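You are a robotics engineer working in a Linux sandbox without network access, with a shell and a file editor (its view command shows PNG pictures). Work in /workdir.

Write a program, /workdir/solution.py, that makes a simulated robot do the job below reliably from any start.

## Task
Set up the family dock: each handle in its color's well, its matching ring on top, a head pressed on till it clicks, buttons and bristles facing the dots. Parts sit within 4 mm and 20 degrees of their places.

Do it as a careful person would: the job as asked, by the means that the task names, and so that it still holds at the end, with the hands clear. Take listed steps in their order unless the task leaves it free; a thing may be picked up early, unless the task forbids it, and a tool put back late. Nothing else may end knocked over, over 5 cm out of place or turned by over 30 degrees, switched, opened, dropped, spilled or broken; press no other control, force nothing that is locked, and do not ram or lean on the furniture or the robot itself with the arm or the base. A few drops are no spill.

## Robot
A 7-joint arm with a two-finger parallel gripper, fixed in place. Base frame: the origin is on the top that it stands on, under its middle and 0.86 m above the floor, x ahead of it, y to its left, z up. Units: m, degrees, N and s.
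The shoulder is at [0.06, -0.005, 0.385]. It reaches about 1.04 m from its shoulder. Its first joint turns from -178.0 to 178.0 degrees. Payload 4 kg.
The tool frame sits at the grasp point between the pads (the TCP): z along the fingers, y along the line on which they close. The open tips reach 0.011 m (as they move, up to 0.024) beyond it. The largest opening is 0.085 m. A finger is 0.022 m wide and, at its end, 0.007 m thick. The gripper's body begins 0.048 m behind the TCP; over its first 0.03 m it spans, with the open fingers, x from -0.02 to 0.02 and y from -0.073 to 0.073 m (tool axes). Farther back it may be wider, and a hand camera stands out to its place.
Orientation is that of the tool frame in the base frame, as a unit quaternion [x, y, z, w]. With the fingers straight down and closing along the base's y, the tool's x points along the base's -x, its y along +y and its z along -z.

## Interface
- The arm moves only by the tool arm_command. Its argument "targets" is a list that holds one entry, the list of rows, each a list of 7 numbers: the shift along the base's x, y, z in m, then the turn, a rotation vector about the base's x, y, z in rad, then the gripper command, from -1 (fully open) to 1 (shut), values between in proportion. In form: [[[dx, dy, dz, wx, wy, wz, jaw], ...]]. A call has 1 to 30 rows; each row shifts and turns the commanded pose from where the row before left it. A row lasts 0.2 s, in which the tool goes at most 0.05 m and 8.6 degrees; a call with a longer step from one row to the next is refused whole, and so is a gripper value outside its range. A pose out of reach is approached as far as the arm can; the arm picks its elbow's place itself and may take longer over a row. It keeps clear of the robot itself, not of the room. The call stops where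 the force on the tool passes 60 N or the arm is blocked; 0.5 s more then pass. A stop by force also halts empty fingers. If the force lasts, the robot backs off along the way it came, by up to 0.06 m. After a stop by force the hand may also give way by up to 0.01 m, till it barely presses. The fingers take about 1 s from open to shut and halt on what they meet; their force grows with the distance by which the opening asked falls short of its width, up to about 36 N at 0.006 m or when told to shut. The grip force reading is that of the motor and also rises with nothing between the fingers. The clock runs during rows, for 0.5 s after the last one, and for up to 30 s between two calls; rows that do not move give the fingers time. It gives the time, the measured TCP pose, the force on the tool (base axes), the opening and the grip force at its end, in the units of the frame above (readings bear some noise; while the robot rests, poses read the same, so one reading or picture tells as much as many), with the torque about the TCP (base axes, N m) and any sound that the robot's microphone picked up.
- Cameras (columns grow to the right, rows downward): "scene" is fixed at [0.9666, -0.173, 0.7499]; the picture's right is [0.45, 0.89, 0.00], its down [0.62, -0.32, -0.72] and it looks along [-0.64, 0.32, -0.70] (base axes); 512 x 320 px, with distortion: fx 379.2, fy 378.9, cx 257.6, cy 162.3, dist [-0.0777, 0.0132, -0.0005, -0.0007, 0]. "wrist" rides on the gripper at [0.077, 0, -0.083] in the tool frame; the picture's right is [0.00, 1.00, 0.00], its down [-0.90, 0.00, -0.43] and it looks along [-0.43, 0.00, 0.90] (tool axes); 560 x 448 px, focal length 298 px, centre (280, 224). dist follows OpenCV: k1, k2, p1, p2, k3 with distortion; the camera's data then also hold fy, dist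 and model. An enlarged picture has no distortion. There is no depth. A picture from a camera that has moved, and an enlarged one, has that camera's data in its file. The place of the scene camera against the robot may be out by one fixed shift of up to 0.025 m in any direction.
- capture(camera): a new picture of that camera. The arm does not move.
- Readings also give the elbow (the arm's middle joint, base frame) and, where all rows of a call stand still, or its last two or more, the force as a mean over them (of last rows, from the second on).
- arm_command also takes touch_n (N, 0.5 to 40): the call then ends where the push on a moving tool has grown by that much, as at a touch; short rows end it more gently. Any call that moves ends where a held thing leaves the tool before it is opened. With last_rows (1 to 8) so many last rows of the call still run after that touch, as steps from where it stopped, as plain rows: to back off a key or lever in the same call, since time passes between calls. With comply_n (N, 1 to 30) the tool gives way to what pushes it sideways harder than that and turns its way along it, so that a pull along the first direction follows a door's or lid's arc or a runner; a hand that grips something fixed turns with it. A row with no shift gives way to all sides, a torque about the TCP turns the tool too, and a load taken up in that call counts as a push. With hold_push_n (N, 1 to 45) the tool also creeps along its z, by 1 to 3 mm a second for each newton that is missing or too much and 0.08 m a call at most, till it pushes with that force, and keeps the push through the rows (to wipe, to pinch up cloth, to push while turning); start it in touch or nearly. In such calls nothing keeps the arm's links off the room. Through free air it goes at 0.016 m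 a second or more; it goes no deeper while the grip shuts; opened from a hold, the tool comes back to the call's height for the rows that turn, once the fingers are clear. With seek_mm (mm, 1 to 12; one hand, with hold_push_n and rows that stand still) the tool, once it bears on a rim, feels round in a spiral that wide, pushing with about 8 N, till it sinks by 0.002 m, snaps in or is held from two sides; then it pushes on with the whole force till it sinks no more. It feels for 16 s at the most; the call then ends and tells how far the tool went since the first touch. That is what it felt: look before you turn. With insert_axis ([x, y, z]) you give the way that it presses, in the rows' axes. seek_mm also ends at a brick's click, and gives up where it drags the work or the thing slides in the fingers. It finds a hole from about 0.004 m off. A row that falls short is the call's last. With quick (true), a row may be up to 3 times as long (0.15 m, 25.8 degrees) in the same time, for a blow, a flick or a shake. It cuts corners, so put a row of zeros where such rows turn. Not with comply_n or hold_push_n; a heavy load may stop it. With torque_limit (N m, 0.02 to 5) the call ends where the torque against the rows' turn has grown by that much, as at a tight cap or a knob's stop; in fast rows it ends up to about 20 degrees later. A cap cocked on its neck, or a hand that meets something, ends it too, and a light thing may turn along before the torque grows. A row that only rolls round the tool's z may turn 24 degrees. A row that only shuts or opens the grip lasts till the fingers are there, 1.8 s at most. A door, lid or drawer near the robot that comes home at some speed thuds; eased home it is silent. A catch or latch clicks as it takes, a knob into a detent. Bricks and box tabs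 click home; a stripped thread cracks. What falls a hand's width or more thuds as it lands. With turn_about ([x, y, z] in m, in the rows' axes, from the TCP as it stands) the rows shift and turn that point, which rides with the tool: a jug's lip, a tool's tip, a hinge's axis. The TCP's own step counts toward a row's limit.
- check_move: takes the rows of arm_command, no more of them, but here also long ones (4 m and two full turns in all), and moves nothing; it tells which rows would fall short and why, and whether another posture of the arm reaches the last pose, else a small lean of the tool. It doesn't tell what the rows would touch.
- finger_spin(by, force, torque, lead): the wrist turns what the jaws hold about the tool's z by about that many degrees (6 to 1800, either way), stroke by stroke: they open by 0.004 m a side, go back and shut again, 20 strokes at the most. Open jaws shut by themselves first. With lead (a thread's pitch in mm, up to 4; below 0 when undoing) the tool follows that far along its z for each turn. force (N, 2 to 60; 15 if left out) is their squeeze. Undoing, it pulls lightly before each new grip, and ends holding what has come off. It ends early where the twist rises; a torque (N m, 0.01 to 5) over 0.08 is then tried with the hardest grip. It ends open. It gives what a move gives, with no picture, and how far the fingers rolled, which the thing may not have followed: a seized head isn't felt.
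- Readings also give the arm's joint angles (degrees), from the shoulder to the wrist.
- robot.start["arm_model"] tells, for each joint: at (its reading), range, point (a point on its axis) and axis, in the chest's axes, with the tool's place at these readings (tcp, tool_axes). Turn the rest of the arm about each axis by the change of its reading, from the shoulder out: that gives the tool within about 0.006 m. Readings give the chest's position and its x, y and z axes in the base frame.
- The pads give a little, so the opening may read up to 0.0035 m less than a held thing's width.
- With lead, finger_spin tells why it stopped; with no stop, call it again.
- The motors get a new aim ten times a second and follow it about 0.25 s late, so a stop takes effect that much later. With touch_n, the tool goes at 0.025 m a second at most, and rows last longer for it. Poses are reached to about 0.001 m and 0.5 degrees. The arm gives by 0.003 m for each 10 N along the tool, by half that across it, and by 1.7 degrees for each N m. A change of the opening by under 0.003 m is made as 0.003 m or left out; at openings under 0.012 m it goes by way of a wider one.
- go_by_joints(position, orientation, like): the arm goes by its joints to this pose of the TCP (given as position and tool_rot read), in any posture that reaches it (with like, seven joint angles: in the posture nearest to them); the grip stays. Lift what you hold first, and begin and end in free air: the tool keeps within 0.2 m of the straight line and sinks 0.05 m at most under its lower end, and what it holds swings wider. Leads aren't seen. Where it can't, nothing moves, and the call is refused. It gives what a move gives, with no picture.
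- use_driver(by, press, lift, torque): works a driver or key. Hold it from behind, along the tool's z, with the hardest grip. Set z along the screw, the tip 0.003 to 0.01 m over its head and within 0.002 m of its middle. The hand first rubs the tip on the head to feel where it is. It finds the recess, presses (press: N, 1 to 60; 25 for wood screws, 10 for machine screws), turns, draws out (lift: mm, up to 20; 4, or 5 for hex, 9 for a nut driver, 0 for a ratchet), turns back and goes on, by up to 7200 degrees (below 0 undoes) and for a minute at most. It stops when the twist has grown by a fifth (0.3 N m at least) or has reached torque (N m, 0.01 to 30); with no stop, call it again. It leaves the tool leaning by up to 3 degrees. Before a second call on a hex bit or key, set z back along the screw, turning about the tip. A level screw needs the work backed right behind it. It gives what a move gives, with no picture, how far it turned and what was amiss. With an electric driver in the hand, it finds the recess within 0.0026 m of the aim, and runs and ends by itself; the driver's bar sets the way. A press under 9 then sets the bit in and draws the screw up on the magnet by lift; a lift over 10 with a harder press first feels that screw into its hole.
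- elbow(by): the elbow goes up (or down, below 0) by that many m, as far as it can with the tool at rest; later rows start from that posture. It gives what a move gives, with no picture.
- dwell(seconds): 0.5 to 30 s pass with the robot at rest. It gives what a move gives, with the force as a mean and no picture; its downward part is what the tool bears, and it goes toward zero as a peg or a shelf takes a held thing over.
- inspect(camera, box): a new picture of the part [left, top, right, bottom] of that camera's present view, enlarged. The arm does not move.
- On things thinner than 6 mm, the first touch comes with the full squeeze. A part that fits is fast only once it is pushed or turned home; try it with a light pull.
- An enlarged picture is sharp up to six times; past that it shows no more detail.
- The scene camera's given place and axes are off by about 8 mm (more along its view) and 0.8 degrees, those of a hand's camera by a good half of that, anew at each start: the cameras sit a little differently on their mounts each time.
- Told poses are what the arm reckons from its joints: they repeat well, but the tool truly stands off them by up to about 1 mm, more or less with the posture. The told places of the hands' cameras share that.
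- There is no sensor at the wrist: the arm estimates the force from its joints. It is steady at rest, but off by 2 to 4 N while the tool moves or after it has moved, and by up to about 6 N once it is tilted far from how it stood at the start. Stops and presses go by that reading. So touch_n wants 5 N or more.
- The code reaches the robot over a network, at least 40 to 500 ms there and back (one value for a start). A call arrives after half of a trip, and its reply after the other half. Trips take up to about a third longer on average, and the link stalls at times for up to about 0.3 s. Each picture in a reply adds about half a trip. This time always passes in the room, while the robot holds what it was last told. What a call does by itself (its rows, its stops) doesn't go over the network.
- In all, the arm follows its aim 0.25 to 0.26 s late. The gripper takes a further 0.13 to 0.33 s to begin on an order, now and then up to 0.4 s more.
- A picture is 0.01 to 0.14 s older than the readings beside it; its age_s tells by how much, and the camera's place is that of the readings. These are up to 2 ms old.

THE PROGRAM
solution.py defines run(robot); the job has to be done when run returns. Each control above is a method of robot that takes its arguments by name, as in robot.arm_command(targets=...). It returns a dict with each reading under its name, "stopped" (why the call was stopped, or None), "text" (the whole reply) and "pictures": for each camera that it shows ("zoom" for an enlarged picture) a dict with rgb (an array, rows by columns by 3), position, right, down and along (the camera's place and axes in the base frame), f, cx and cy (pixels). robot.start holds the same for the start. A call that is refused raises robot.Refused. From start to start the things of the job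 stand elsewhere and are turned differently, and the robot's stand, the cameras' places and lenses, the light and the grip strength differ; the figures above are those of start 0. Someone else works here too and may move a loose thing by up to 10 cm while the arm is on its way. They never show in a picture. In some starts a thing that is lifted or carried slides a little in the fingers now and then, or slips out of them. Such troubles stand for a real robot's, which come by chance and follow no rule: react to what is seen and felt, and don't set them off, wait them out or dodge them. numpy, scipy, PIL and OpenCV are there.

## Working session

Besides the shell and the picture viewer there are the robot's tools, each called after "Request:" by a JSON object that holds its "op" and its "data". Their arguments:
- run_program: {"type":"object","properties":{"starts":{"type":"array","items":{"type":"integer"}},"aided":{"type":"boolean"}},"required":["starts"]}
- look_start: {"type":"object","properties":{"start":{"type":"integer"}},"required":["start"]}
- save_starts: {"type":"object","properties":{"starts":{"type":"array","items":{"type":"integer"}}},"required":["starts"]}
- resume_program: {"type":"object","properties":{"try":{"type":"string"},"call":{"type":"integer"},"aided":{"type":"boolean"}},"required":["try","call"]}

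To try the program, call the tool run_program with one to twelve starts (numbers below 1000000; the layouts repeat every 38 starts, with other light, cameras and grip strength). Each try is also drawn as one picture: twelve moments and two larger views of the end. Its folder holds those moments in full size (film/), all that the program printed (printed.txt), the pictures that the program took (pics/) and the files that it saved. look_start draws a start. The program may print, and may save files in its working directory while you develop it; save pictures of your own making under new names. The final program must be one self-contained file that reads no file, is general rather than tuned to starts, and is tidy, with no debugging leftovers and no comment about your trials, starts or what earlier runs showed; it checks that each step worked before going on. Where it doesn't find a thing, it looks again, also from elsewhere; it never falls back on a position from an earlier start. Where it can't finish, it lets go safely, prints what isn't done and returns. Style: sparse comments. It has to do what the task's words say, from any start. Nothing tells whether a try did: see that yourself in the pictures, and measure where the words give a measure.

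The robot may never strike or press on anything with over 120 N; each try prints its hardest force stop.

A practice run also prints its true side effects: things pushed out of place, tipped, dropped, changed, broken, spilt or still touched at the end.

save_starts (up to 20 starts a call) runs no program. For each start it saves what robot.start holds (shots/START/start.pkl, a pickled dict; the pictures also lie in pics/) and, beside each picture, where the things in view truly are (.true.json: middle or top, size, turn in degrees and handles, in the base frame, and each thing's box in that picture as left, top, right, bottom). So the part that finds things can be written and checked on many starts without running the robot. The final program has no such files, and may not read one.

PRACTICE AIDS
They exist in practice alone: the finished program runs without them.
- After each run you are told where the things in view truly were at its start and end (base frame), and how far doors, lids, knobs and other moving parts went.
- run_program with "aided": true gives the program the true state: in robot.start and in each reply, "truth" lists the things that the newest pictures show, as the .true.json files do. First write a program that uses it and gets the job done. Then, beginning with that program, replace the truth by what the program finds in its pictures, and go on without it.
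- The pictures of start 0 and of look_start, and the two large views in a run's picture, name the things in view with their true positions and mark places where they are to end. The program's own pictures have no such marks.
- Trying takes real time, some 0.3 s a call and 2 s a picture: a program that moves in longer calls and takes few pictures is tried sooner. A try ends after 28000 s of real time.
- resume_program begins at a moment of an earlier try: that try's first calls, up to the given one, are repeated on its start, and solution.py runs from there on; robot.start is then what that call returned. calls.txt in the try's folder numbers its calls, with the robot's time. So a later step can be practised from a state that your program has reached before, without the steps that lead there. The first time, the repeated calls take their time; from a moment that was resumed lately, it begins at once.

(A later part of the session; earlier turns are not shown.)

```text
truly, at the end (base frame, m): pink brush handle middle [0.31, 0.2, 0.084], turned 0.0 degrees; pink marker ring middle [0.457, 0.217, 0.016], turned -149.0 degrees; blue brush handle middle [0.31, 0.295, 0.084], turned 0.0 degrees; blue marker ring middle [0.322, 0.34, 0.016], turned -61.0 degrees; green brush handle middle [0.245, 0.295, 0.084], turned 0.0 degrees; green marker ring middle [0.478, 0.358, 0.004], turned 19.0 degrees; purple brush handle middle [0.245, 0.2, 0.084], turned 0.0 degrees; purple marker ring middle [0.359, 0.217, 0.016], turned 60.0 degrees; new brush head middle [0.65, 0.177, 0.05], turned 0.0 degrees; new brush head middle [0.715, 0.177, 0.05], turned 0.0 degrees; new brush head middle [0.65, 0.321, 0.05], turned 0.0 degrees; new brush head middle [0.715, 0.321, 0.05], turned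 0.0 degrees; nail lamp timer key middle [0.062, 0.448, 0.086], slid to -0.0 (shut 0.0, open 0.003); gel nail swatch middle [0.14, 0.222, 0.004], turned 90.0 degrees; gel nail swatch middle [0.08, 0.222, 0.004], turned 90.0 degrees; charger switch middle [0.26, 0.465, 0.027], turned to -0.0 degrees (shut 0.0, open 50.0)
truly, parts that move: shaker start key slides from 0 (shut) to 3 (open) mm: -0 at the start, -0 to -0 on the way, -0 at the end; shaker cradle turns from 0 (shut) to 8 (open) degrees: -0 at the start, -0 to -0 on the way, -0 at the end; nail lamp timer key slides from 0 (shut) to 3 (open) mm: -0 at the start, -0 to -0 on the way, -0 at the end; charger switch turns from 0 (shut) to 50 (open) degrees: -0 at the start, -0 to -0 on the way, -0 at the end
lifted pink brush [ 19.  96. 240.] brd [-170.  -45.   84.] tilt 0 yaw 0.0 w 0.0
over pink brush [ 23.  96. 104.] brd [-170.  -45.   84.] tilt 0 yaw 0.0 w 0.0
placed pink brush [ 23.  97. 149.] brd [-170.  -45.   84.] tilt 0 yaw 0.0 w 0.0401
lifted blue brush [-47.  -0. 241.] brd [-170.   50.   84.] tilt 0 yaw 0.0 w 0.0
over blue brush [-68.  83. 103.] brd [-170.   50.   84.] tilt 0 yaw 0.0 w 0.0
placed blue brush [-68.  84. 150.] brd [-170.   50.   84.] tilt 0 yaw 0.0 w 0.0401
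lifted green brush [-36. -54. 240.] brd [-235.   50.   84.] tilt 0 yaw 0.0 w 0.0
over green brush [-75. 151. 102.] brd [-235.   50.   84.] tilt 0 yaw 0.0 w 0.0
placed green brush [-75. 151. 148.] brd [-235.   50.   84.] tilt 0 yaw 0.0 w 0.0401
lifted purple brush [ -24. -105.  336.] brd [-235.  -45.   84.] tilt 0 yaw 0.0 w 0.0
over purple brush [  0. 126. 196.] brd [-235.  -45.   84.] tilt 0 yaw 0.0 w 0.0
placed purple brush [  2. 126. 242.] brd [-235.  -45.   84.] tilt 0 yaw 0.0 w 0.0401
lifted blue marker [-170. -115.  332.] brd [-158.   95.   16.] tilt 0 yaw -61.0 w 0.0
over blue marker [-108.  -80.  292.] brd [-158.   95.   16.] tilt 0 yaw -61.0 w 0.0
placed blue marker [-107.  -79.  333.] brd [-158.   95.   16.] tilt 0 yaw -61.0 w 0.036
heads [[170.0, -68.0, 50.0], [235.0, -68.0, 50.0], [170.0, 76.0, 50.0], [235.0, 76.0, 50.0]]
lifted head [ -63. -222.  333.] brd [170. -68.  50.] tilt 0 yaw 0.0 w 0.0
over head [  26. -484.  256.] brd [170. -68.  50.] tilt 0 yaw 0.0 w 0.0
placed head [  26. -484.  336.] brd [170. -68.  50.] tilt 0 yaw 0.0 w 0.036
heads [[170.0, -68.0, 50.0], [235.0, -68.0, 50.0], [170.0, 76.0, 50.0], [235.0, 76.0, 50.0]]
lifted head [ -42. -214.  333.] brd [170. -68.  50.] tilt 0 yaw 0.0 w 0.0
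over head [-100. -474.  257.] brd [170.  76.  50.] tilt 0 yaw 0.0 w 0.0
placed head [ -98. -473.  338.] brd [170.  76.  50.] tilt 0 yaw 0.0 w 0.036
heads [[170.0, -68.0, 50.0], [235.0, -68.0, 50.0], [170.0, 76.0, 50.0], [235.0, 76.0, 50.0]]
lifted head [ -47. -278.  334.] brd [170.  76.  50.] tilt 0 yaw 0.0 w 0.0
over head [ -95. -419.  255.] brd [170.  76.  50.] tilt 0 yaw 0.0 w 0.0
placed head [ -94. -417.  337.] brd [170.  76.  50.] tilt 0 yaw 0.0 w 0.036

start 13: the program ran to its end; ended at 193 s after 146 calls; force stops 1, the hardest at 85 N; side effects: none; picture: runs/010_start13/film.png
truly, at the start (base frame, m): pink brush handle middle [0.26, 0.2, 0.084], turned 0.0 degrees; pink marker ring middle [0.513, 0.132, 0.004], turned -148.0 degrees; blue brush handle middle [0.26, 0.295, 0.084], turned 0.0 degrees; blue marker ring middle [0.598, 0.233, 0.016], turned 160.0 degrees; green brush handle middle [0.195, 0.295, 0.084], turned 0.0 degrees; green marker ring middle [0.697, 0.221, 0.016], turned 46.0 degrees; purple brush handle middle [0.195, 0.2, 0.084], turned 0.0 degrees; purple marker ring middle [0.328, 0.357, 0.004], turned -134.0 degrees; new brush head middle [0.6, 0.177, 0.05], turned 0.0 degrees; new brush head middle [0.665, 0.178, 0.05], turned 0.0 degrees; new brush head middle [0.6, 0.321, 0.05], turned 0.0 degrees; new brush head middle [0.665, 0.322, 0.05], turned 0.0 degrees; family dock middle [0.43, 0.278, 0.028], turned 0.0 degrees; toothbrush parts board middle [0.43, 0.245, 0.015], turned 0.0 degrees
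truly, at the end (base frame, m): pink brush handle middle [0.257, 0.202, 0.084], turned 0.0 degrees; pink marker ring middle [0.513, 0.132, 0.004], turned -148.0 degrees; blue brush handle middle [0.258, 0.297, 0.084], turned 0.0 degrees; blue marker ring middle [0.595, 0.233, 0.016], turned 159.0 degrees; green brush handle middle [0.193, 0.297, 0.084], turned 0.0 degrees; green marker ring middle [0.694, 0.22, 0.016], turned 45.0 degrees; purple brush handle middle [0.202, 0.221, 0.102], turned 4.0 degrees; purple marker ring middle [0.328, 0.358, 0.004], turned -135.0 degrees; new brush head middle [0.597, 0.177, 0.05], turned 0.0 degrees; new brush head middle [0.662, 0.176, 0.05], turned 0.0 degrees; new brush head middle [0.598, 0.321, 0.05], turned 0.0 degrees; new brush head middle [0.663, 0.321, 0.05], turned 0.0 degrees; nail lamp timer key middle [0.012, 0.448, 0.086], slid to -0.0 (shut 0.0, open 0.003); nail lamp middle [0.04, 0.433, 0.042], turned 0.0 degrees; wax warmer lid middle [-0.19, 0.5, 0.12], turned to -0.0 degrees (shut 0.0, open 105.0); gel nail swatch middle [0.03, 0.222, 0.004], turned 90.0 degrees
truly, parts that move: shaker start key slides from 0 (shut) to 3 (open) mm: -0 at the start, -0 to -0 on the way, -0 at the end; shaker cradle turns from 0 (shut) to 8 (open) degrees: -0 at the start, -0 to -0 on the way, -0 at the end; charger switch turns from 0 (shut) to 50 (open) degrees: -0 at the start, -0 to -0 on the way, -0 at the end; nail lamp timer key slides from 0 (shut) to 3 (open) mm: -0 at the start, -0 to -0 on the way, -0 at the end; wax warmer lid turns from 0 (shut) to 105 (open) degrees: -0 at the start, -0 to -0 on the way, -0 at the end
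[  84. -113.  213.] brd [-237.   52.   84.] tilt 0 yaw 0.0 w 0.0
over green brush [-65.  25.  76.] brd [-237.   52.   84.] tilt 0 yaw 0.0 w 0.0
placed green brush [-65.  25. 122.] brd [-237.   52.   84.] tilt 0 yaw 0.0 w 0.04
lifted purple brush [ 111. -128.  253.] brd [-228.  -24.  102.] tilt 0 yaw 4.0 w 0.0
over purple brush [ -4.  55. 116.] brd [-228.  -24.  102.] tilt 0 yaw 4.0 w 0.0
placed purple brush [ -5.  55. 162.] brd [-228.  -24.  102.] tilt 0 yaw 4.0 w 0.04
lifted pink marker [ -36. -268.  393.] brd [  83. -113.    4.] tilt 0 yaw -148.0 w 0.0
over pink marker [ 391. -223.  356.] brd [  83. -113.    4.] tilt 0 yaw -148.0 w 0.0
placed pink marker [ 391. -223.  396.] brd [  83. -113.    4.] tilt 0 yaw -148.0 w 0.0358
lifted blue marker [ -35. -268.  381.] brd [165. -12.  16.] tilt 0 yaw 159.0 w 0.0
over blue marker [ 337. -314.  342.] brd [165. -12.  16.] tilt 0 yaw 159.0 w 0.0
placed blue marker [ 336. -315.  382.] brd [165. -12.  16.] tilt 0 yaw 159.0 w 0.0358
lifted green marker [ -13. -292.  379.] brd [264. -25.  16.] tilt 0 yaw 45.0 w 0.0
over green marker [ 416. -326.  343.] brd [264. -25.  16.] tilt 0 yaw 45.0 w 0.0
placed green marker [ 415. -326.  383.] brd [264. -25.  16.] tilt 0 yaw 45.0 w 0.0358
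heads [[167.0, -68.0, 50.0], [232.0, -69.0, 50.0], [168.0, 76.0, 50.0], [233.0, 76.0, 50.0]]
lifted head [ 243. -256.  370.] brd [167. -68.  50.] tilt 0 yaw 0.0 w 0.0
over head [ 375. -477.  296.] brd [168.  76.  50.] tilt 0 yaw 0.0 w 0.0
placed head [ 375. -478.  373.] brd [168.  76.  50.] tilt 0 yaw 0.0 w 0.0358
heads [[167.0, -68.0, 50.0], [232.0, -69.0, 50.0], [168.0, 76.0, 50.0], [233.0, 76.0, 50.0]]
lifted head [ 259. -243.  370.] brd [167. -68.  50.] tilt 0 yaw 0.0 w 0.0
over head [ 399. -472.  292.] brd [168.  76.  50.] tilt 0 yaw 0.0 w 0.0
placed head [ 397. -471.  372.] brd [168.  76.  50.] tilt 0 yaw 0.0 w 0.0358
heads [[167.0, -68.0, 50.0], [232.0, -69.0, 50.0], [168.0, 76.0, 50.0], [233.0, 76.0, 50.0]]
lifted head [ 300. -294.  369.] brd [168.  76.  50.] tilt 0 yaw 0.0 w 0.0
over head [ 362. -429.  291.] brd [168.  76.  50.] tilt 0 yaw 0.0 w 0.0
placed head [ 363. -428.  371.] brd [168.  76.  50.] tilt 0 yaw 0.0 w 0.0358
heads [[167.0, -68.0, 50.0], [232.0, -69.0, 50.0], [168.0, 76.0, 50.0], [233.0, 76.0, 50.0]]
lifted head [ 274. -276.  370.] brd [168.  76.  50.] tilt 0 yaw 0.0 w 0.0
over head [ 341. -418.  292.] brd [168.  76.  50.] tilt 0 yaw 0.0 w 0.0
placed head [ 341. -417.  371.] brd [168.  76.  50.] tilt 0 yaw 0.0 w 0.0358

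start 21: the program ran to its end; ended at 271 s after 171 calls; force stops 0; side effects: none; picture: runs/010_start21/film.png
truly, at the start (base frame, m): pink brush handle middle [0.31, 0.2, 0.084], turned 0.0 degrees; pink marker ring middle [0.413, 0.207, 0.016], turned 56.0 degrees; blue brush handle middle [0.31, 0.295, 0.084], turned 0.0 degrees; blue marker ring middle [0.63, 0.269, 0.016], turned -8.0 degrees; green brush handle middle [0.245, 0.295, 0.084], turned 0.0 degrees; green marker ring middle [0.711, 0.266, 0.016], turned 22.0 degrees; purple brush handle middle [0.245, 0.2, 0.084], turned 0.0 degrees; purple marker ring middle [0.329, 0.353, 0.01], turned 169.0 degrees; new brush head middle [0.65, 0.178, 0.05], turned 0.0 degrees; new brush head middle [0.715, 0.178, 0.05], turned 0.0 degrees; new brush head middle [0.65, 0.322, 0.05], turned 0.0 degrees; new brush head middle [0.715, 0.322, 0.05], turned 0.0 degrees
truly, at the end (base frame, m): pink brush handle middle [0.394, 0.285, 0.094], turned 0.0 degrees; pink marker ring middle [0.395, 0.284, 0.144], turned 105.0 degrees; blue brush handle middle [0.451, 0.284, 0.094], turned -1.0 degrees; blue marker ring middle [0.452, 0.284, 0.144], turned 43.0 degrees; green brush handle middle [0.507, 0.283, 0.094], turned -1.0 degrees; green marker ring middle [0.508, 0.283, 0.144], turned 76.0 degrees; purple brush handle middle [0.562, 0.282, 0.094], turned -3.0 degrees; new brush head middle [0.395, 0.283, 0.186], turned 7.0 degrees; new brush head middle [0.451, 0.282, 0.186], turned 7.0 degrees; new brush head middle [0.507, 0.281, 0.186], turned 7.0 degrees; new brush head middle [0.714, 0.318, 0.05], turned 0.0 degrees; family dock middle [0.479, 0.277, 0.028], turned 0.0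 degrees; toothbrush parts board middle [0.479, 0.243, 0.015], turned 0.0 degrees; shaker start key middle [0.435, 0.41, 0.035], slid to -0.0 (shut 0.0, open 0.003); shaker cradle middle [0.452, 0.455, 0.049], turned to -0.0 degrees (shut 0.0, open 8.0); brush washer key middle [0.62, 0.41, 0.038], slid to -0.0 (shut 0.0, open 0.003)
truly, parts that move: shaker start key slides from 0 (shut) to 3 (open) mm: -0 at the start, -0 to -0 on the way, -0 at the end; shaker cradle turns from 0 (shut) to 8 (open) degrees: -0 at the start, -0 to -0 on the way, -0 at the end; charger switch turns from 0 (shut) to 50 (open) degrees: -0 at the start, -0 to -0 on the way, -0 at the end; nail lamp timer key slides from 0 (shut) to 3 (open) mm: -0 at the start, -0 to -0 on the way, -0 at the end; brush washer key slides from 0 (shut) to 3 (open) mm: -0 at the start, -0 to -0 on the way, -0 at the end
aw 0.0 w 0.04
lifted green brush [-0.  0. 41.] brd [-236.   50.  269.] tilt 1 yaw 0.0 w 0.024
over green brush [-0.  0. 41.] brd [ 27.  40. 134.] tilt 1 yaw 0.0 w 0.024
placed green brush [ -0.  -1. 127.] brd [28. 41. 94.] tilt 0 yaw 0.0 w 0.04
lifted purple brush [-1. -0. 41.] brd [-236.  -45.  269.] tilt 1 yaw 0.0 w 0.024
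over purple brush [ 0.  0. 42.] brd [ 83.  40. 134.] tilt 1 yaw 0.0 w 0.024
placed purple brush [ -0.  -0. 126.] brd [84. 41. 94.] tilt 0 yaw 0.0 w 0.04
lifted pink marker [-0.  0. 22.] brd [-67. -38. 217.] tilt 0 yaw 56.0 w 0.022
over pink marker [-0.  0. 22.] brd [-84.  40. 177.] tilt 0 yaw 101.0 w 0.022
placed pink marker [ 1. -0. 96.] brd [-84.  40. 144.] tilt 0 yaw 101.0 w 0.0356
lifted blue marker [-1. -0. 23.] brd [150.  24. 217.] tilt 0 yaw -8.0 w 0.022
over blue marker [-1.  1. 24.] brd [-30.  40. 176.] tilt 0 yaw 37.0 w 0.022
placed blue marker [-0. -1. 96.] brd [-29.  40. 144.] tilt 0 yaw 41.0 w 0.0361
lifted green marker [-1. -0. 21.] brd [230.  21. 218.] tilt 0 yaw 23.0 w 0.0209
over green marker [-2.  0. 22.] brd [ 26.  41. 178.] tilt 0 yaw 68.0 w 0.0209
placed green marker [ 0. -1. 97.] brd [ 28.  40. 144.] tilt 0 yaw 77.0 w 0.0356
heads [[170.0, -67.0, 50.0], [235.0, -67.0, 50.0], [170.0, 77.0, 50.0], [235.0, 77.0, 50.0]]
lifted head [ 1.  1. -7.] brd [169. -69. 287.] tilt 0 yaw 8.0 w 0.0147
over head [ 1.  1. -7.] brd [-85.  39. 207.] tilt 1 yaw 7.0 w 0.0147
   0.1972 1.5   0.1945 1.9   0.192 3.8   0.1904 6.7   0.1861 4.2   0.1846 8.2   0.1836 11.9   0.1825 15.9   0.1785 11.3snap
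placed head [ 1. -0. 94.] brd [-85.  39. 186.] tilt 1 yaw 7.0 w 0.0361
heads [[-85.0, 39.0, 186.0], [234.0, -69.0, 50.0], [170.0, 75.0, 50.0], [234.0, 75.0, 50.0]]
lifted head [ 1.  1. -8.] brd [233. -69. 288.] tilt 1 yaw 8.0 w 0.0147
over head [ 1.  2. -7.] brd [-30.  38. 207.] tilt 1 yaw 8.0 w 0.0147
   0.1968 2.2   0.1945 2.5   0.1916 4.5   0.1905 7.7   0.1859 5.2   0.1845 7.5   0.1832 12.2   0.1828 15.8   0.1781 12.4snap
placed head [ 2. -1. 95.] brd [-28.  38. 186.] tilt 1 yaw 7.0 w 0.0361
heads [[-85.0, 38.0, 186.0], [-28.0, 38.0, 186.0], [169.0, 74.0, 50.0], [234.0, 73.0, 50.0]]
lifted head [ 2.  1. -7.] brd [169.  73. 288.] tilt 1 yaw 8.0 w 0.0147
over head [ 2.  1. -8.] brd [ 27.  37. 208.] tilt 1 yaw 8.0 w 0.0147
   0.1965 -0.1   0.1944 2.0   0.1917 4.7   0.1908 7.0   0.1897 10.1   0.1847 7.1   0.1843 10.4   0.1836 14.7   0.1828 18.2   0.1821 22.0   0.178 21.1snap
placed head [ 4.  0. 94.] brd [ 27.  36. 186.] tilt 1 yaw 7.0 w 0.0361

start 23: the program ran to its end; ended at 239 s after 162 calls; force stops 0; side effects: none; picture: runs/010_start23/film.png
truly, at the start (base frame, m): pink brush handle middle [0.31, 0.2, 0.084], turned 0.0 degrees; pink marker ring middle [0.441, 0.365, 0.004], turned 25.0 degrees; blue brush handle middle [0.31, 0.295, 0.084], turned 0.0 degrees; blue marker ring middle [0.286, 0.149, 0.016], turned -40.0 degrees; green brush handle middle [0.245, 0.295, 0.084], turned 0.0 degrees; green marker ring middle [0.775, 0.192, 0.004], turned -172.0 degrees; purple brush handle middle [0.245, 0.2, 0.084], turned 0.0 degrees; purple marker ring middle [0.386, 0.159, 0.016], turned 86.0 degrees; new brush head middle [0.65, 0.178, 0.05], turned 0.0 degrees; new brush head middle [0.715, 0.178, 0.05], turned 0.0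 degrees; new brush head middle [0.65, 0.322, 0.05], turned 0.0 degrees; new brush head middle [0.715, 0.322, 0.05], turned 0.0 degrees; toothbrush parts board middle [0.48, 0.245, 0.015], turned 0.0 degrees; family dock middle [0.48, 0.278, 0.028], turned 0.0 degrees
truly, at the end (base frame, m): pink brush handle middle [0.395, 0.285, 0.094], turned 0.0 degrees; pink marker ring middle [0.441, 0.365, 0.004], turned 25.0 degrees; blue brush handle middle [0.45, 0.284, 0.094], turned 0.0 degrees; blue marker ring middle [0.451, 0.284, 0.144], turned 5.0 degrees; green brush handle middle [0.507, 0.284, 0.094], turned 1.0 degrees; green marker ring middle [0.775, 0.192, 0.004], turned -172.0 degrees; purple brush handle middle [0.563, 0.284, 0.094], turned 0.0 degrees; purple marker ring middle [0.563, 0.284, 0.144], turned 131.0 degrees; new brush head middle [0.395, 0.283, 0.186], turned 7.0 degrees; new brush head middle [0.451, 0.282, 0.186], turned 5.0 degrees; new brush head middle [0.507, 0.282, 0.186], turned 7.0 degrees; new brush head middle [0.714, 0.318, 0.05], turned 0.0 degrees; family dock middle [0.479, 0.277, 0.028], turned 0.0 degrees; toothbrush parts board middle [0.479, 0.244, 0.015], turned 0.0 degrees; shaker start key middle [0.435, 0.41, 0.035], slid to -0.0 (shut 0.0, open 0.003); shaker cradle middle [0.452, 0.455, 0.049], turned to -0.0 degrees (shut 0.0, open 8.0)
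truly, parts that move: shaker start key slides from 0 (shut) to 3 (open) mm: -0 at the start, -0 to -0 on the way, -0 at the end; shaker cradle turns from 0 (shut) to 8 (open) degrees: -0 at the start, -0 to -0 on the way, -0 at the end; charger switch turns from 0 (shut) to 50 (open) degrees: -0 at the start, -0 to -0 on the way, -0 at the end; nail lamp timer key slides from 0 (shut) to 3 (open) mm: -0 at the start, -0 to -0 on the way, -0 at the end; brush washer key slides from 0 (shut) to 3 (open) mm: -0 at the start, -0 to -0 on the way, -0 at the end
1.   50.  269.] tilt 1 yaw 0.0 w 0.024
over blue brush [-0. -0. 41.] brd [-29.  40. 134.] tilt 1 yaw 0.0 w 0.024
placed blue brush [ -0.  -0. 126.] brd [-28.  41.  94.] tilt 0 yaw 0.0 w 0.04
lifted green brush [-1.  0. 41.] brd [-236.   50.  269.] tilt 0 yaw 0.0 w 0.024
over green brush [-1.  0. 41.] brd [ 27.  41. 134.] tilt 0 yaw 0.0 w 0.024
placed green brush [ -0.  -0. 127.] brd [28. 41. 94.] tilt 0 yaw 0.0 w 0.04
lifted purple brush [ 0. -0. 41.] brd [-235.  -46.  269.] tilt 1 yaw 0.0 w 0.024
over purple brush [-0.  0. 41.] brd [ 83.  40. 134.] tilt 1 yaw 0.0 w 0.024
placed purple brush [ -2.  -0. 126.] brd [83. 41. 94.] tilt 0 yaw 0.0 w 0.04
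lifted blue marker [-0.  0. 23.] brd [-194.  -96.  217.] tilt 0 yaw -40.0 w 0.0224
over blue marker [-0. -0. 23.] brd [-28.  40. 177.] tilt 0 yaw 5.0 w 0.0224
placed blue marker [ 1.  1. 96.] brd [-28.  40. 144.] tilt 0 yaw 4.0 w 0.036
lifted purple marker [-0.  0. 23.] brd [-94. -86. 217.] tilt 0 yaw 86.0 w 0.0224
over purple marker [-1.  0. 22.] brd [ 83.  41. 177.] tilt 0 yaw 131.0 w 0.0224
placed purple marker [-0. -2. 96.] brd [ 84.  41. 144.] tilt 0 yaw 131.0 w 0.036
heads [[170.0, -67.0, 50.0], [235.0, -67.0, 50.0], [170.0, 77.0, 50.0], [235.0, 77.0, 50.0]]
lifted head [ 1.  1. -7.] brd [169. -69. 288.] tilt 0 yaw 7.0 w 0.0147
over head [ 1.  0. -8.] brd [-84.  38. 208.] tilt 0 yaw 7.0 w 0.0147
   0.1971 -1.0   0.1943 0.5   0.1916 1.8   0.1903 5.8   0.1861 3.0   0.1842 7.0   0.1837 10.2   0.183 14.0   0.1823 18.4   0.1781 17.4snap
placed head [ 2. -0. 93.] brd [-84.  38. 186.] tilt 0 yaw 7.0 w 0.036
heads [[-84.0, 38.0, 186.0], [234.0, -69.0, 50.0], [170.0, 75.0, 50.0], [235.0, 75.0, 50.0]]
lifted head [ 2.  0. -9.] brd [234. -70. 289.] tilt 1 yaw 3.0 w 0.0152
over head [ 2.  0. -7.] brd [-29.  38. 207.] tilt 1 yaw 3.0 w 0.0152
   0.1975 -1.5   0.1938 -0.4   0.1915 1.1   0.1906 4.8   0.1897 8.0   0.1842 4.6   0.184 9.2   0.1833 13.2   0.1829 17.2   0.1825 22.3   0.1774 19.5snap
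placed head [ 2. -0. 94.] brd [-29.  37. 186.] tilt 0 yaw 5.0 w 0.036
heads [[-85.0, 38.0, 186.0], [-29.0, 37.0, 186.0], [169.0, 74.0, 50.0], [234.0, 74.0, 50.0]]
lifted head [ 2.  1. -8.] brd [168.  74. 287.] tilt 0 yaw 5.0 w 0.0147
over head [ 2.  0. -8.] brd [ 28.  38. 207.] tilt 0 yaw 5.0 w 0.0147
   0.1971 0.0   0.1934 0.4   0.1915 2.0   0.191 4.7   0.1901 8.9   0.1839 5.0   0.1839 9.0   0.1838 14.2   0.1834 18.1   0.1826 23.1   0.1821 27.1   0.1768 22.9snap
placed head [ 2.  1. 95.] brd [ 27.  37. 186.] tilt 0 yaw 7.0 w 0.036

start 24: the program ran to its end; ended at 192 s after 132 calls; force stops 0; side effects: none; picture: runs/010_start24/film.png
truly, at the start (base frame, m): pink brush handle middle [0.31, 0.2, 0.084], turned 0.0 degrees; pink marker ring middle [0.734, 0.282, 0.016], turned -29.0 degrees; blue brush handle middle [0.31, 0.295, 0.084], turned 0.0 degrees; blue marker ring middle [0.264, 0.151, 0.016], turned -19.0 degrees; green brush handle middle [0.245, 0.295, 0.084], turned 0.0 degrees; green marker ring middle [0.483, 0.147, 0.016], turned -92.0 degrees; purple brush handle middle [0.245, 0.2, 0.084], turned 0.0 degrees; purple marker ring middle [0.383, 0.209, 0.016], turned 18.0 degrees; new brush head middle [0.65, 0.178, 0.05], turned 0.0 degrees; new brush head middle [0.715, 0.178, 0.05], turned 0.0 degrees; new brush head middle [0.65, 0.322, 0.05], turned 0.0 degrees; new brush head middle [0.715, 0.322, 0.05], turned 0.0 degrees; toothbrush parts board middle [0.48, 0.245, 0.015], turned 0.0 degrees; family dock middle [0.48, 0.278, 0.028], turned 0.0 degrees
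truly, at the end (base frame, m): pink brush handle middle [0.31, 0.2, 0.084], turned 0.0 degrees; pink marker ring middle [0.734, 0.282, 0.016], turned -29.0 degrees; blue brush handle middle [0.31, 0.295, 0.084], turned 0.0 degrees; blue marker ring middle [0.264, 0.151, 0.016], turned -19.0 degrees; green brush handle middle [0.245, 0.295, 0.084], turned 0.0 degrees; green marker ring middle [0.483, 0.147, 0.016], turned -92.0 degrees; purple brush handle middle [0.245, 0.2, 0.084], turned 0.0 degrees; purple marker ring middle [0.383, 0.209, 0.016], turned 18.0 degrees; new brush head middle [0.65, 0.178, 0.05], turned 0.0 degrees; new brush head middle [0.715, 0.178, 0.05], turned 0.0 degrees; new brush head middle [0.65, 0.322, 0.05], turned 0.0 degrees; new brush head middle [0.715, 0.322, 0.05], turned 0.0 degrees
truly, parts that move: shaker start key slides from 0 (shut) to 3 (open) mm: -0 at the start, -0 to -0 on the way, -0 at the end; shaker cradle turns from 0 (shut) to 8 (open) degrees: -0 at the start, -0 to -0 on the way, -0 at the end; nail lamp timer key slides from 0 (shut) to 3 (open) mm: -0 at the start, -0 to -0 on the way, -0 at the end; charger switch turns from 0 (shut) to 50 (open) degrees: -0 at the start, -0 to -0 on the way, -0 at the end
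ink brush [ 23.  97. 149.] brd [-170.  -45.   84.] tilt 0 yaw 0.0 w 0.04
lifted blue brush [-48.   0. 240.] brd [-170.   50.   84.] tilt 0 yaw 0.0 w 0.0
over blue brush [-68.  83. 104.] brd [-170.   50.   84.] tilt 0 yaw 0.0 w 0.0
placed blue brush [-67.  84. 150.] brd [-170.   50.   84.] tilt 0 yaw 0.0 w 0.04
lifted green brush [-35. -54. 241.] brd [-235.   50.   84.] tilt 0 yaw 0.0 w 0.0
over green brush [-75. 150. 103.] brd [-235.   50.   84.] tilt 0 yaw 0.0 w 0.0
placed green brush [-75. 151. 149.] brd [-235.   50.   84.] tilt 0 yaw 0.0 w 0.04
lifted purple brush [ -25. -105.  335.] brd [-235.  -45.   84.] tilt 0 yaw 0.0 w 0.0
over purple brush [ -1. 125. 196.] brd [-235.  -45.   84.] tilt 0 yaw 0.0 w 0.0
placed purple brush [  0. 126. 242.] brd [-235.  -45.   84.] tilt 0 yaw 0.0 w 0.04
lifted blue marker [-77. -88. 509.] brd [-216.  -94.   16.] tilt 0 yaw -19.0 w 0.0
over blue marker [ 66.  41. 466.] brd [-216.  -94.   16.] tilt 0 yaw -19.0 w 0.0
placed blue marker [ 69.  40. 506.] brd [-216.  -94.   16.] tilt 0 yaw -19.0 w 0.0361
lifted green marker [-147.  -89.  508.] brd [  3. -98.  16.] tilt 0 yaw -92.0 w 0.0
over green marker [  36. -143.  466.] brd [  3. -98.  16.] tilt 0 yaw -92.0 w 0.0
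placed green marker [  39. -143.  507.] brd [  3. -98.  16.] tilt 0 yaw -92.0 w 0.0361
lifted purple marker [-189.  -35.  508.] brd [-97. -36.  16.] tilt 0 yaw 18.0 w 0.0
over purple marker [-30.  -4. 463.] brd [-97. -36.  16.] tilt 0 yaw 18.0 w 0.0
placed purple marker [-29.  -5. 505.] brd [-97. -36.  16.] tilt 0 yaw 18.0 w 0.0361
heads [[170.0, -67.0, 50.0], [235.0, -67.0, 50.0], [170.0, 77.0, 50.0], [235.0, 77.0, 50.0]]
lifted head [ -46. -268.  476.] brd [170. -67.  50.] tilt 0 yaw 0.0 w 0.0
over head [-128. -514.  402.] brd [170.  77.  50.] tilt 0 yaw 0.0 w 0.0
placed head [-125. -512.  482.] brd [170.  77.  50.] tilt 0 yaw 0.0 w 0.0361
heads [[170.0, -67.0, 50.0], [235.0, -67.0, 50.0], [170.0, 77.0, 50.0], [235.0, 77.0, 50.0]]
lifted head [ -24. -263.  476.] brd [170. -67.  50.] tilt 0 yaw 0.0 w 0.0
over head [-107. -515.  404.] brd [170.  77.  50.] tilt 0 yaw 0.0 w 0.0
placed head [-106. -515.  482.] brd [170.  77.  50.] tilt 0 yaw 0.0 w 0.0361
heads [[170.0, -67.0, 50.0], [235.0, -67.0, 50.0], [170.0, 77.0, 50.0], [235.0, 77.0, 50.0]]
lifted head [ -35. -326.  478.] brd [170.  77.  50.] tilt 0 yaw 0.0 w 0.0
over head [ -98. -462.  400.] brd [170.  77.  50.] tilt 0 yaw 0.0 w 0.0
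placed head [ -96. -460.  481.] brd [170.  77.  50.] tilt 0 yaw 0.0 w 0.0361

start 25: the program ran to its end; ended at 189 s after 132 calls; force stops 0; side effects: none; picture: runs/010_start25/film.png
truly, at the start (base frame, m): pink brush handle middle [0.31, 0.2, 0.084], turned 0.0 degrees; pink marker ring middle [0.713, 0.272, 0.016], turned -157.0 degrees; blue brush handle middle [0.31, 0.295, 0.084], turned 0.0 degrees; blue marker ring middle [0.608, 0.166, 0.016], turned -138.0 degrees; green brush handle middle [0.245, 0.295, 0.084], turned 0.0 degrees; green marker ring middle [0.51, 0.34, 0.016], turned 44.0 degrees; purple brush handle middle [0.245, 0.2, 0.084], turned 0.0 degrees; purple marker ring middle [0.316, 0.344, 0.016], turned -22.0 degrees; new brush head middle [0.65, 0.178, 0.05], turned 0.0 degrees; new brush head middle [0.715, 0.178, 0.05], turned 0.0 degrees; new brush head middle [0.65, 0.322, 0.05], turned 0.0 degrees; new brush head middle [0.715, 0.322, 0.05], turned 0.0 degrees; family dock middle [0.48, 0.278, 0.028], turned 0.0 degrees; toothbrush parts board middle [0.48, 0.245, 0.015], turned 0.0 degrees
truly, at the end (base frame, m): pink brush handle middle [0.31, 0.2, 0.084], turned 0.0 degrees; pink marker ring middle [0.713, 0.272, 0.016], turned -157.0 degrees; blue brush handle middle [0.31, 0.295, 0.084], turned 0.0 degrees; blue marker ring middle [0.608, 0.166, 0.016], turned -138.0 degrees; green brush handle middle [0.245, 0.295, 0.084], turned 0.0 degrees; green marker ring middle [0.51, 0.34, 0.016], turned 44.0 degrees; purple brush handle middle [0.245, 0.2, 0.084], turned 0.0 degrees; purple marker ring middle [0.316, 0.344, 0.016], turned -22.0 degrees; new brush head middle [0.65, 0.178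, 0.05], turned 0.0 degrees; new brush head middle [0.715, 0.178, 0.05], turned 0.0 degrees; new brush head middle [0.65, 0.322, 0.05], turned 0.0 degrees; new brush head middle [0.715, 0.322, 0.05], turned 0.0 degrees; nail lamp timer key middle [0.062, 0.448, 0.086], slid to -0.0 (shut 0.0, open 0.003); gel nail swatch middle [0.14, 0.222, 0.004], turned 90.0 degrees; charger switch middle [0.26, 0.465, 0.027], turned to -0.0 degrees (shut 0.0, open 50.0); gel nail swatch middle [0.08, 0.222, 0.004], turned 90.0 degrees
truly, parts that move: shaker start key slides from 0 (shut) to 3 (open) mm: -0 at the start, -0 to -0 on the way, -0 at the end; shaker cradle turns from 0 (shut) to 8 (open) degrees: -0 at the start, -0 to -0 on the way, -0 at the end; nail lamp timer key slides from 0 (shut) to 3 (open) mm: -0 at the start, -0 to -0 on the way, -0 at the end; charger switch turns from 0 (shut) to 50 (open) degrees: -0 at the start, -0 to -0 on the way, -0 at the end; brush washer key slides from 0 (shut) to 3 (open) mm: -0 at the start, -0 to -0 on the way, -0 at the end
150.] brd [-170.  -45.   84.] tilt 0 yaw 0.0 w 0.04
lifted blue brush [-47.  -1. 241.] brd [-170.   50.   84.] tilt 0 yaw 0.0 w 0.0
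over blue brush [-67.  84. 104.] brd [-170.   50.   84.] tilt 0 yaw 0.0 w 0.0
placed blue brush [-67.  85. 150.] brd [-170.   50.   84.] tilt 0 yaw 0.0 w 0.04
lifted green brush [-35. -53. 240.] brd [-235.   50.   84.] tilt 0 yaw 0.0 w 0.0
over green brush [-76. 150. 103.] brd [-235.   50.   84.] tilt 0 yaw 0.0 w 0.0
placed green brush [-75. 151. 149.] brd [-235.   50.   84.] tilt 0 yaw 0.0 w 0.04
lifted purple brush [ -25. -106.  334.] brd [-235.  -45.   84.] tilt 0 yaw 0.0 w 0.0
over purple brush [  1. 126. 195.] brd [-235.  -45.   84.] tilt 0 yaw 0.0 w 0.0
placed purple brush [  2. 126. 242.] brd [-235.  -45.   84.] tilt 0 yaw 0.0 w 0.04
lifted pink marker [-169. -116.  333.] brd [233.  27.  16.] tilt 0 yaw -157.0 w 0.0
over pink marker [  25. -513.  296.] brd [233.  27.  16.] tilt 0 yaw -157.0 w 0.0
placed pink marker [  27. -512.  336.] brd [233.  27.  16.] tilt 0 yaw -157.0 w 0.0361
lifted blue marker [-169. -115.  333.] brd [128. -79.  16.] tilt 0 yaw -138.0 w 0.0
over blue marker [ 108. -335.  296.] brd [128. -79.  16.] tilt 0 yaw -138.0 w 0.0
placed blue marker [ 108. -335.  335.] brd [128. -79.  16.] tilt 0 yaw -138.0 w 0.0361
lifted purple marker [-169. -115.  332.] brd [-164.   99.   16.] tilt 0 yaw -22.0 w 0.0
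over purple marker [-130.   35.  289.] brd [-164.   99.   16.] tilt 0 yaw -22.0 w 0.0
placed purple marker [-129.   36.  330.] brd [-164.   99.   16.] tilt 0 yaw -22.0 w 0.0361
heads [[170.0, -67.0, 50.0], [235.0, -67.0, 50.0], [170.0, 77.0, 50.0], [235.0, 77.0, 50.0]]
lifted head [ -21. -229.  321.] brd [170. -67.  50.] tilt 0 yaw 0.0 w 0.0
over head [ -60. -484.  245.] brd [170.  77.  50.] tilt 0 yaw 0.0 w 0.0
placed head [ -60. -482.  326.] brd [170.  77.  50.] tilt 0 yaw 0.0 w 0.0361
heads [[170.0, -67.0, 50.0], [235.0, -67.0, 50.0], [170.0, 77.0, 50.0], [235.0, 77.0, 50.0]]
lifted head [  -4. -222.  321.] brd [170. -67.  50.] tilt 0 yaw 0.0 w 0.0
over head [ -46. -486.  244.] brd [170.  77.  50.] tilt 0 yaw 0.0 w 0.0
placed head [ -45. -484.  326.] brd [170.  77.  50.] tilt 0 yaw 0.0 w 0.0361
heads [[170.0, -67.0, 50.0], [235.0, -67.0, 50.0], [170.0, 77.0, 50.0], [235.0, 77.0, 50.0]]
lifted head [  -4. -286.  324.] brd [170.  77.  50.] tilt 0 yaw 0.0 w 0.0
over head [ -43. -428.  247.] brd [170.  77.  50.] tilt 0 yaw 0.0 w 0.0
placed head [ -42. -427.  327.] brd [170.  77.  50.] tilt 0 yaw 0.0 w 0.0361

start 27: the program ran to its end; ended at 189 s after 132 calls; force stops 0; side effects: none; picture: runs/010_start27/film.png
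truly, at the start (base frame, m): pink brush handle middle [0.078, 0.361, 0.084], turned 45.0 degrees; pink marker ring middle [0.276, 0.563, 0.016], turned 124.0 degrees; blue brush handle middle [0.011, 0.428, 0.084], turned 45.0 degrees; blue marker ring middle [0.353, 0.661, 0.016], turned 169.0 degrees; green brush handle middle [-0.035, 0.382, 0.084], turned 45.0 degrees; green marker ring middle [0.159, 0.438, 0.016], turned 45.0 degrees; purple brush handle middle [0.032, 0.315, 0.084], turned 45.0 degrees; purple marker ring middle [0.111, 0.391, 0.016], turned -48.0 degrees; new brush head middle [0.334, 0.585, 0.05], turned 45.0 degrees; new brush head middle [0.38, 0.631, 0.05], turned 45.0 degrees; new brush head middle [0.232, 0.687, 0.05], turned 45.0 degrees; new brush head middle [0.278, 0.733, 0.05], turned 45.0 degrees; family dock middle [0.143, 0.536, 0.028], turned 45.0 degrees; toothbrush parts board middle [0.166, 0.513, 0.015], turned 45.0 degrees; shaker start key middle [0.018, 0.598, 0.035], slid to -0.0 (shut 0.0, open 0.003); shaker cradle middle [-0.002, 0.641, 0.049], turned to -0.0 degrees (shut 0.0, open 8.0)
truly, at the end (base frame, m): pink brush handle middle [0.078, 0.361, 0.084], turned 45.0 degrees; pink marker ring middle [0.276, 0.563, 0.016], turned 124.0 degrees; blue brush handle middle [0.011, 0.428, 0.084], turned 45.0 degrees; blue marker ring middle [0.353, 0.661, 0.016], turned 169.0 degrees; green brush handle middle [-0.035, 0.382, 0.084], turned 45.0 degrees; green marker ring middle [0.159, 0.438, 0.016], turned 45.0 degrees; purple brush handle middle [0.032, 0.315, 0.084], turned 45.0 degrees; purple marker ring middle [0.111, 0.391, 0.016], turned -48.0 degrees; new brush head middle [0.334, 0.585, 0.05],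 turned 45.0 degrees; new brush head middle [0.38, 0.631, 0.05], turned 45.0 degrees; new brush head middle [0.232, 0.687, 0.05], turned 45.0 degrees; new brush head middle [0.278, 0.733, 0.05], turned 45.0 degrees; shaker start key middle [0.018, 0.598, 0.035], slid to -0.0 (shut 0.0, open 0.003); toothbrush parts board middle [0.166, 0.513, 0.015], turned 45.0 degrees; family dock middle [0.143, 0.536, 0.028], turned 45.0 degrees; gel nail swatch middle [-0.058, 0.256, 0.004], turned 135.0 degrees
truly, parts that move: shaker start key slides from 0 (shut) to 3 (open) mm: -0 at the start, -0 to -0 on the way, -0 at the end; shaker cradle turns from 0 (shut) to 8 (open) degrees: -0 at the start, -0 to -0 on the way, -0 at the end; nail lamp timer key slides from 0 (shut) to 3 (open) mm: -0 at the start, -0 to -0 on the way, -0 at the end; charger switch turns from 0 (shut) to 50 (open) degrees: -0 at the start, -0 to -0 on the way, -0 at the end; brush washer key slides from 0 (shut) to 3 (open) mm: -0 at the start, -0 to -0 on the way, -0 at the end
ed pink brush [ 49. 119. 165.] brd [-170.  -45.   84.] tilt 0 yaw 0.0 w 0.0401
lifted blue brush [-37.  35. 256.] brd [-170.   50.   84.] tilt 0 yaw 0.0 w 0.0
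over blue brush [-42. 122. 119.] brd [-170.   50.   84.] tilt 0 yaw 0.0 w 0.0
placed blue brush [-41. 122. 165.] brd [-170.   50.   84.] tilt 0 yaw 0.0 w 0.0401
lifted green brush [-34. -20. 256.] brd [-235.   50.   84.] tilt 0 yaw 0.0 w 0.0
over green brush [-38. 189. 118.] brd [-235.   50.   84.] tilt 0 yaw 0.0 w 0.0
placed green brush [-37. 189. 163.] brd [-235.   50.   84.] tilt 0 yaw 0.0 w 0.0401
lifted purple brush [-29. -62. 256.] brd [-235.  -45.   84.] tilt 0 yaw 0.0 w 0.0
over purple brush [ 45. 189. 116.] brd [-235.  -45.   84.] tilt 0 yaw 0.0 w 0.0
placed purple brush [ 45. 190. 162.] brd [-235.  -45.   84.] tilt 0 yaw 0.0 w 0.0401
lifted pink marker [-125.  -53.  253.] brd [113. -42.  16.] tilt 0 yaw 79.0 w 0.0
over pink marker [  27. -325.  217.] brd [113. -42.  16.] tilt 0 yaw 79.0 w 0.0
placed pink marker [  28. -324.  257.] brd [113. -42.  16.] tilt 0 yaw 79.0 w 0.036
lifted green marker [-124.  -53.  255.] brd [-58. -48.  16.] tilt 0 yaw 0.0 w 0.0
over green marker [ 42. -42. 213.] brd [-58. -48.  16.] tilt 0 yaw 0.0 w 0.0
placed green marker [ 42. -41. 253.] brd [-58. -48.  16.] tilt 0 yaw 0.0 w 0.036
lifted purple marker [-125.  -53.  255.] brd [-125.  -47.   16.] tilt 0 yaw -93.0 w 0.0
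over purple marker [ 45.  82. 210.] brd [-125.  -47.   16.] tilt 0 yaw -93.0 w 0.0
placed purple marker [ 45.  83. 250.] brd [-125.  -47.   16.] tilt 0 yaw -93.0 w 0.036
heads [[169.0, -68.0, 50.0], [234.0, -68.0, 50.0], [169.0, 77.0, 50.0], [234.0, 77.0, 50.0]]
lifted head [ -40. -150.  247.] brd [169. -68.  50.] tilt 0 yaw 0.0 w 0.0
over head [-128. -393.  173.] brd [169.  77.  50.] tilt 0 yaw 0.0 w 0.0
placed head [-128. -391.  254.] brd [169.  77.  50.] tilt 0 yaw 0.0 w 0.036
heads [[169.0, -68.0, 50.0], [234.0, -68.0, 50.0], [169.0, 77.0, 50.0], [234.0, 77.0, 50.0]]
lifted head [ -21. -151.  247.] brd [169. -68.  50.] tilt 0 yaw 0.0 w 0.0
over head [-114. -400.  173.] brd [169.  77.  50.] tilt 0 yaw 0.0 w 0.0
placed head [-114. -399.  252.] brd [169.  77.  50.] tilt 0 yaw 0.0 w 0.036
heads [[169.0, -68.0, 50.0], [234.0, -68.0, 50.0], [169.0, 77.0, 50.0], [234.0, 77.0, 50.0]]
lifted head [ -35. -213.  248.] brd [169.  77.  50.] tilt 0 yaw 0.0 w 0.0
over head [-102. -346.  171.] brd [169.  77.  50.] tilt 0 yaw 0.0 w 0.0
placed head [-102. -344.  252.] brd [169.  77.  50.] tilt 0 yaw 0.0 w 0.036

start 33: the program ran to its end; ended at 240 s after 150 calls; force stops 0; side effects: none; picture: runs/010_start33/film.png
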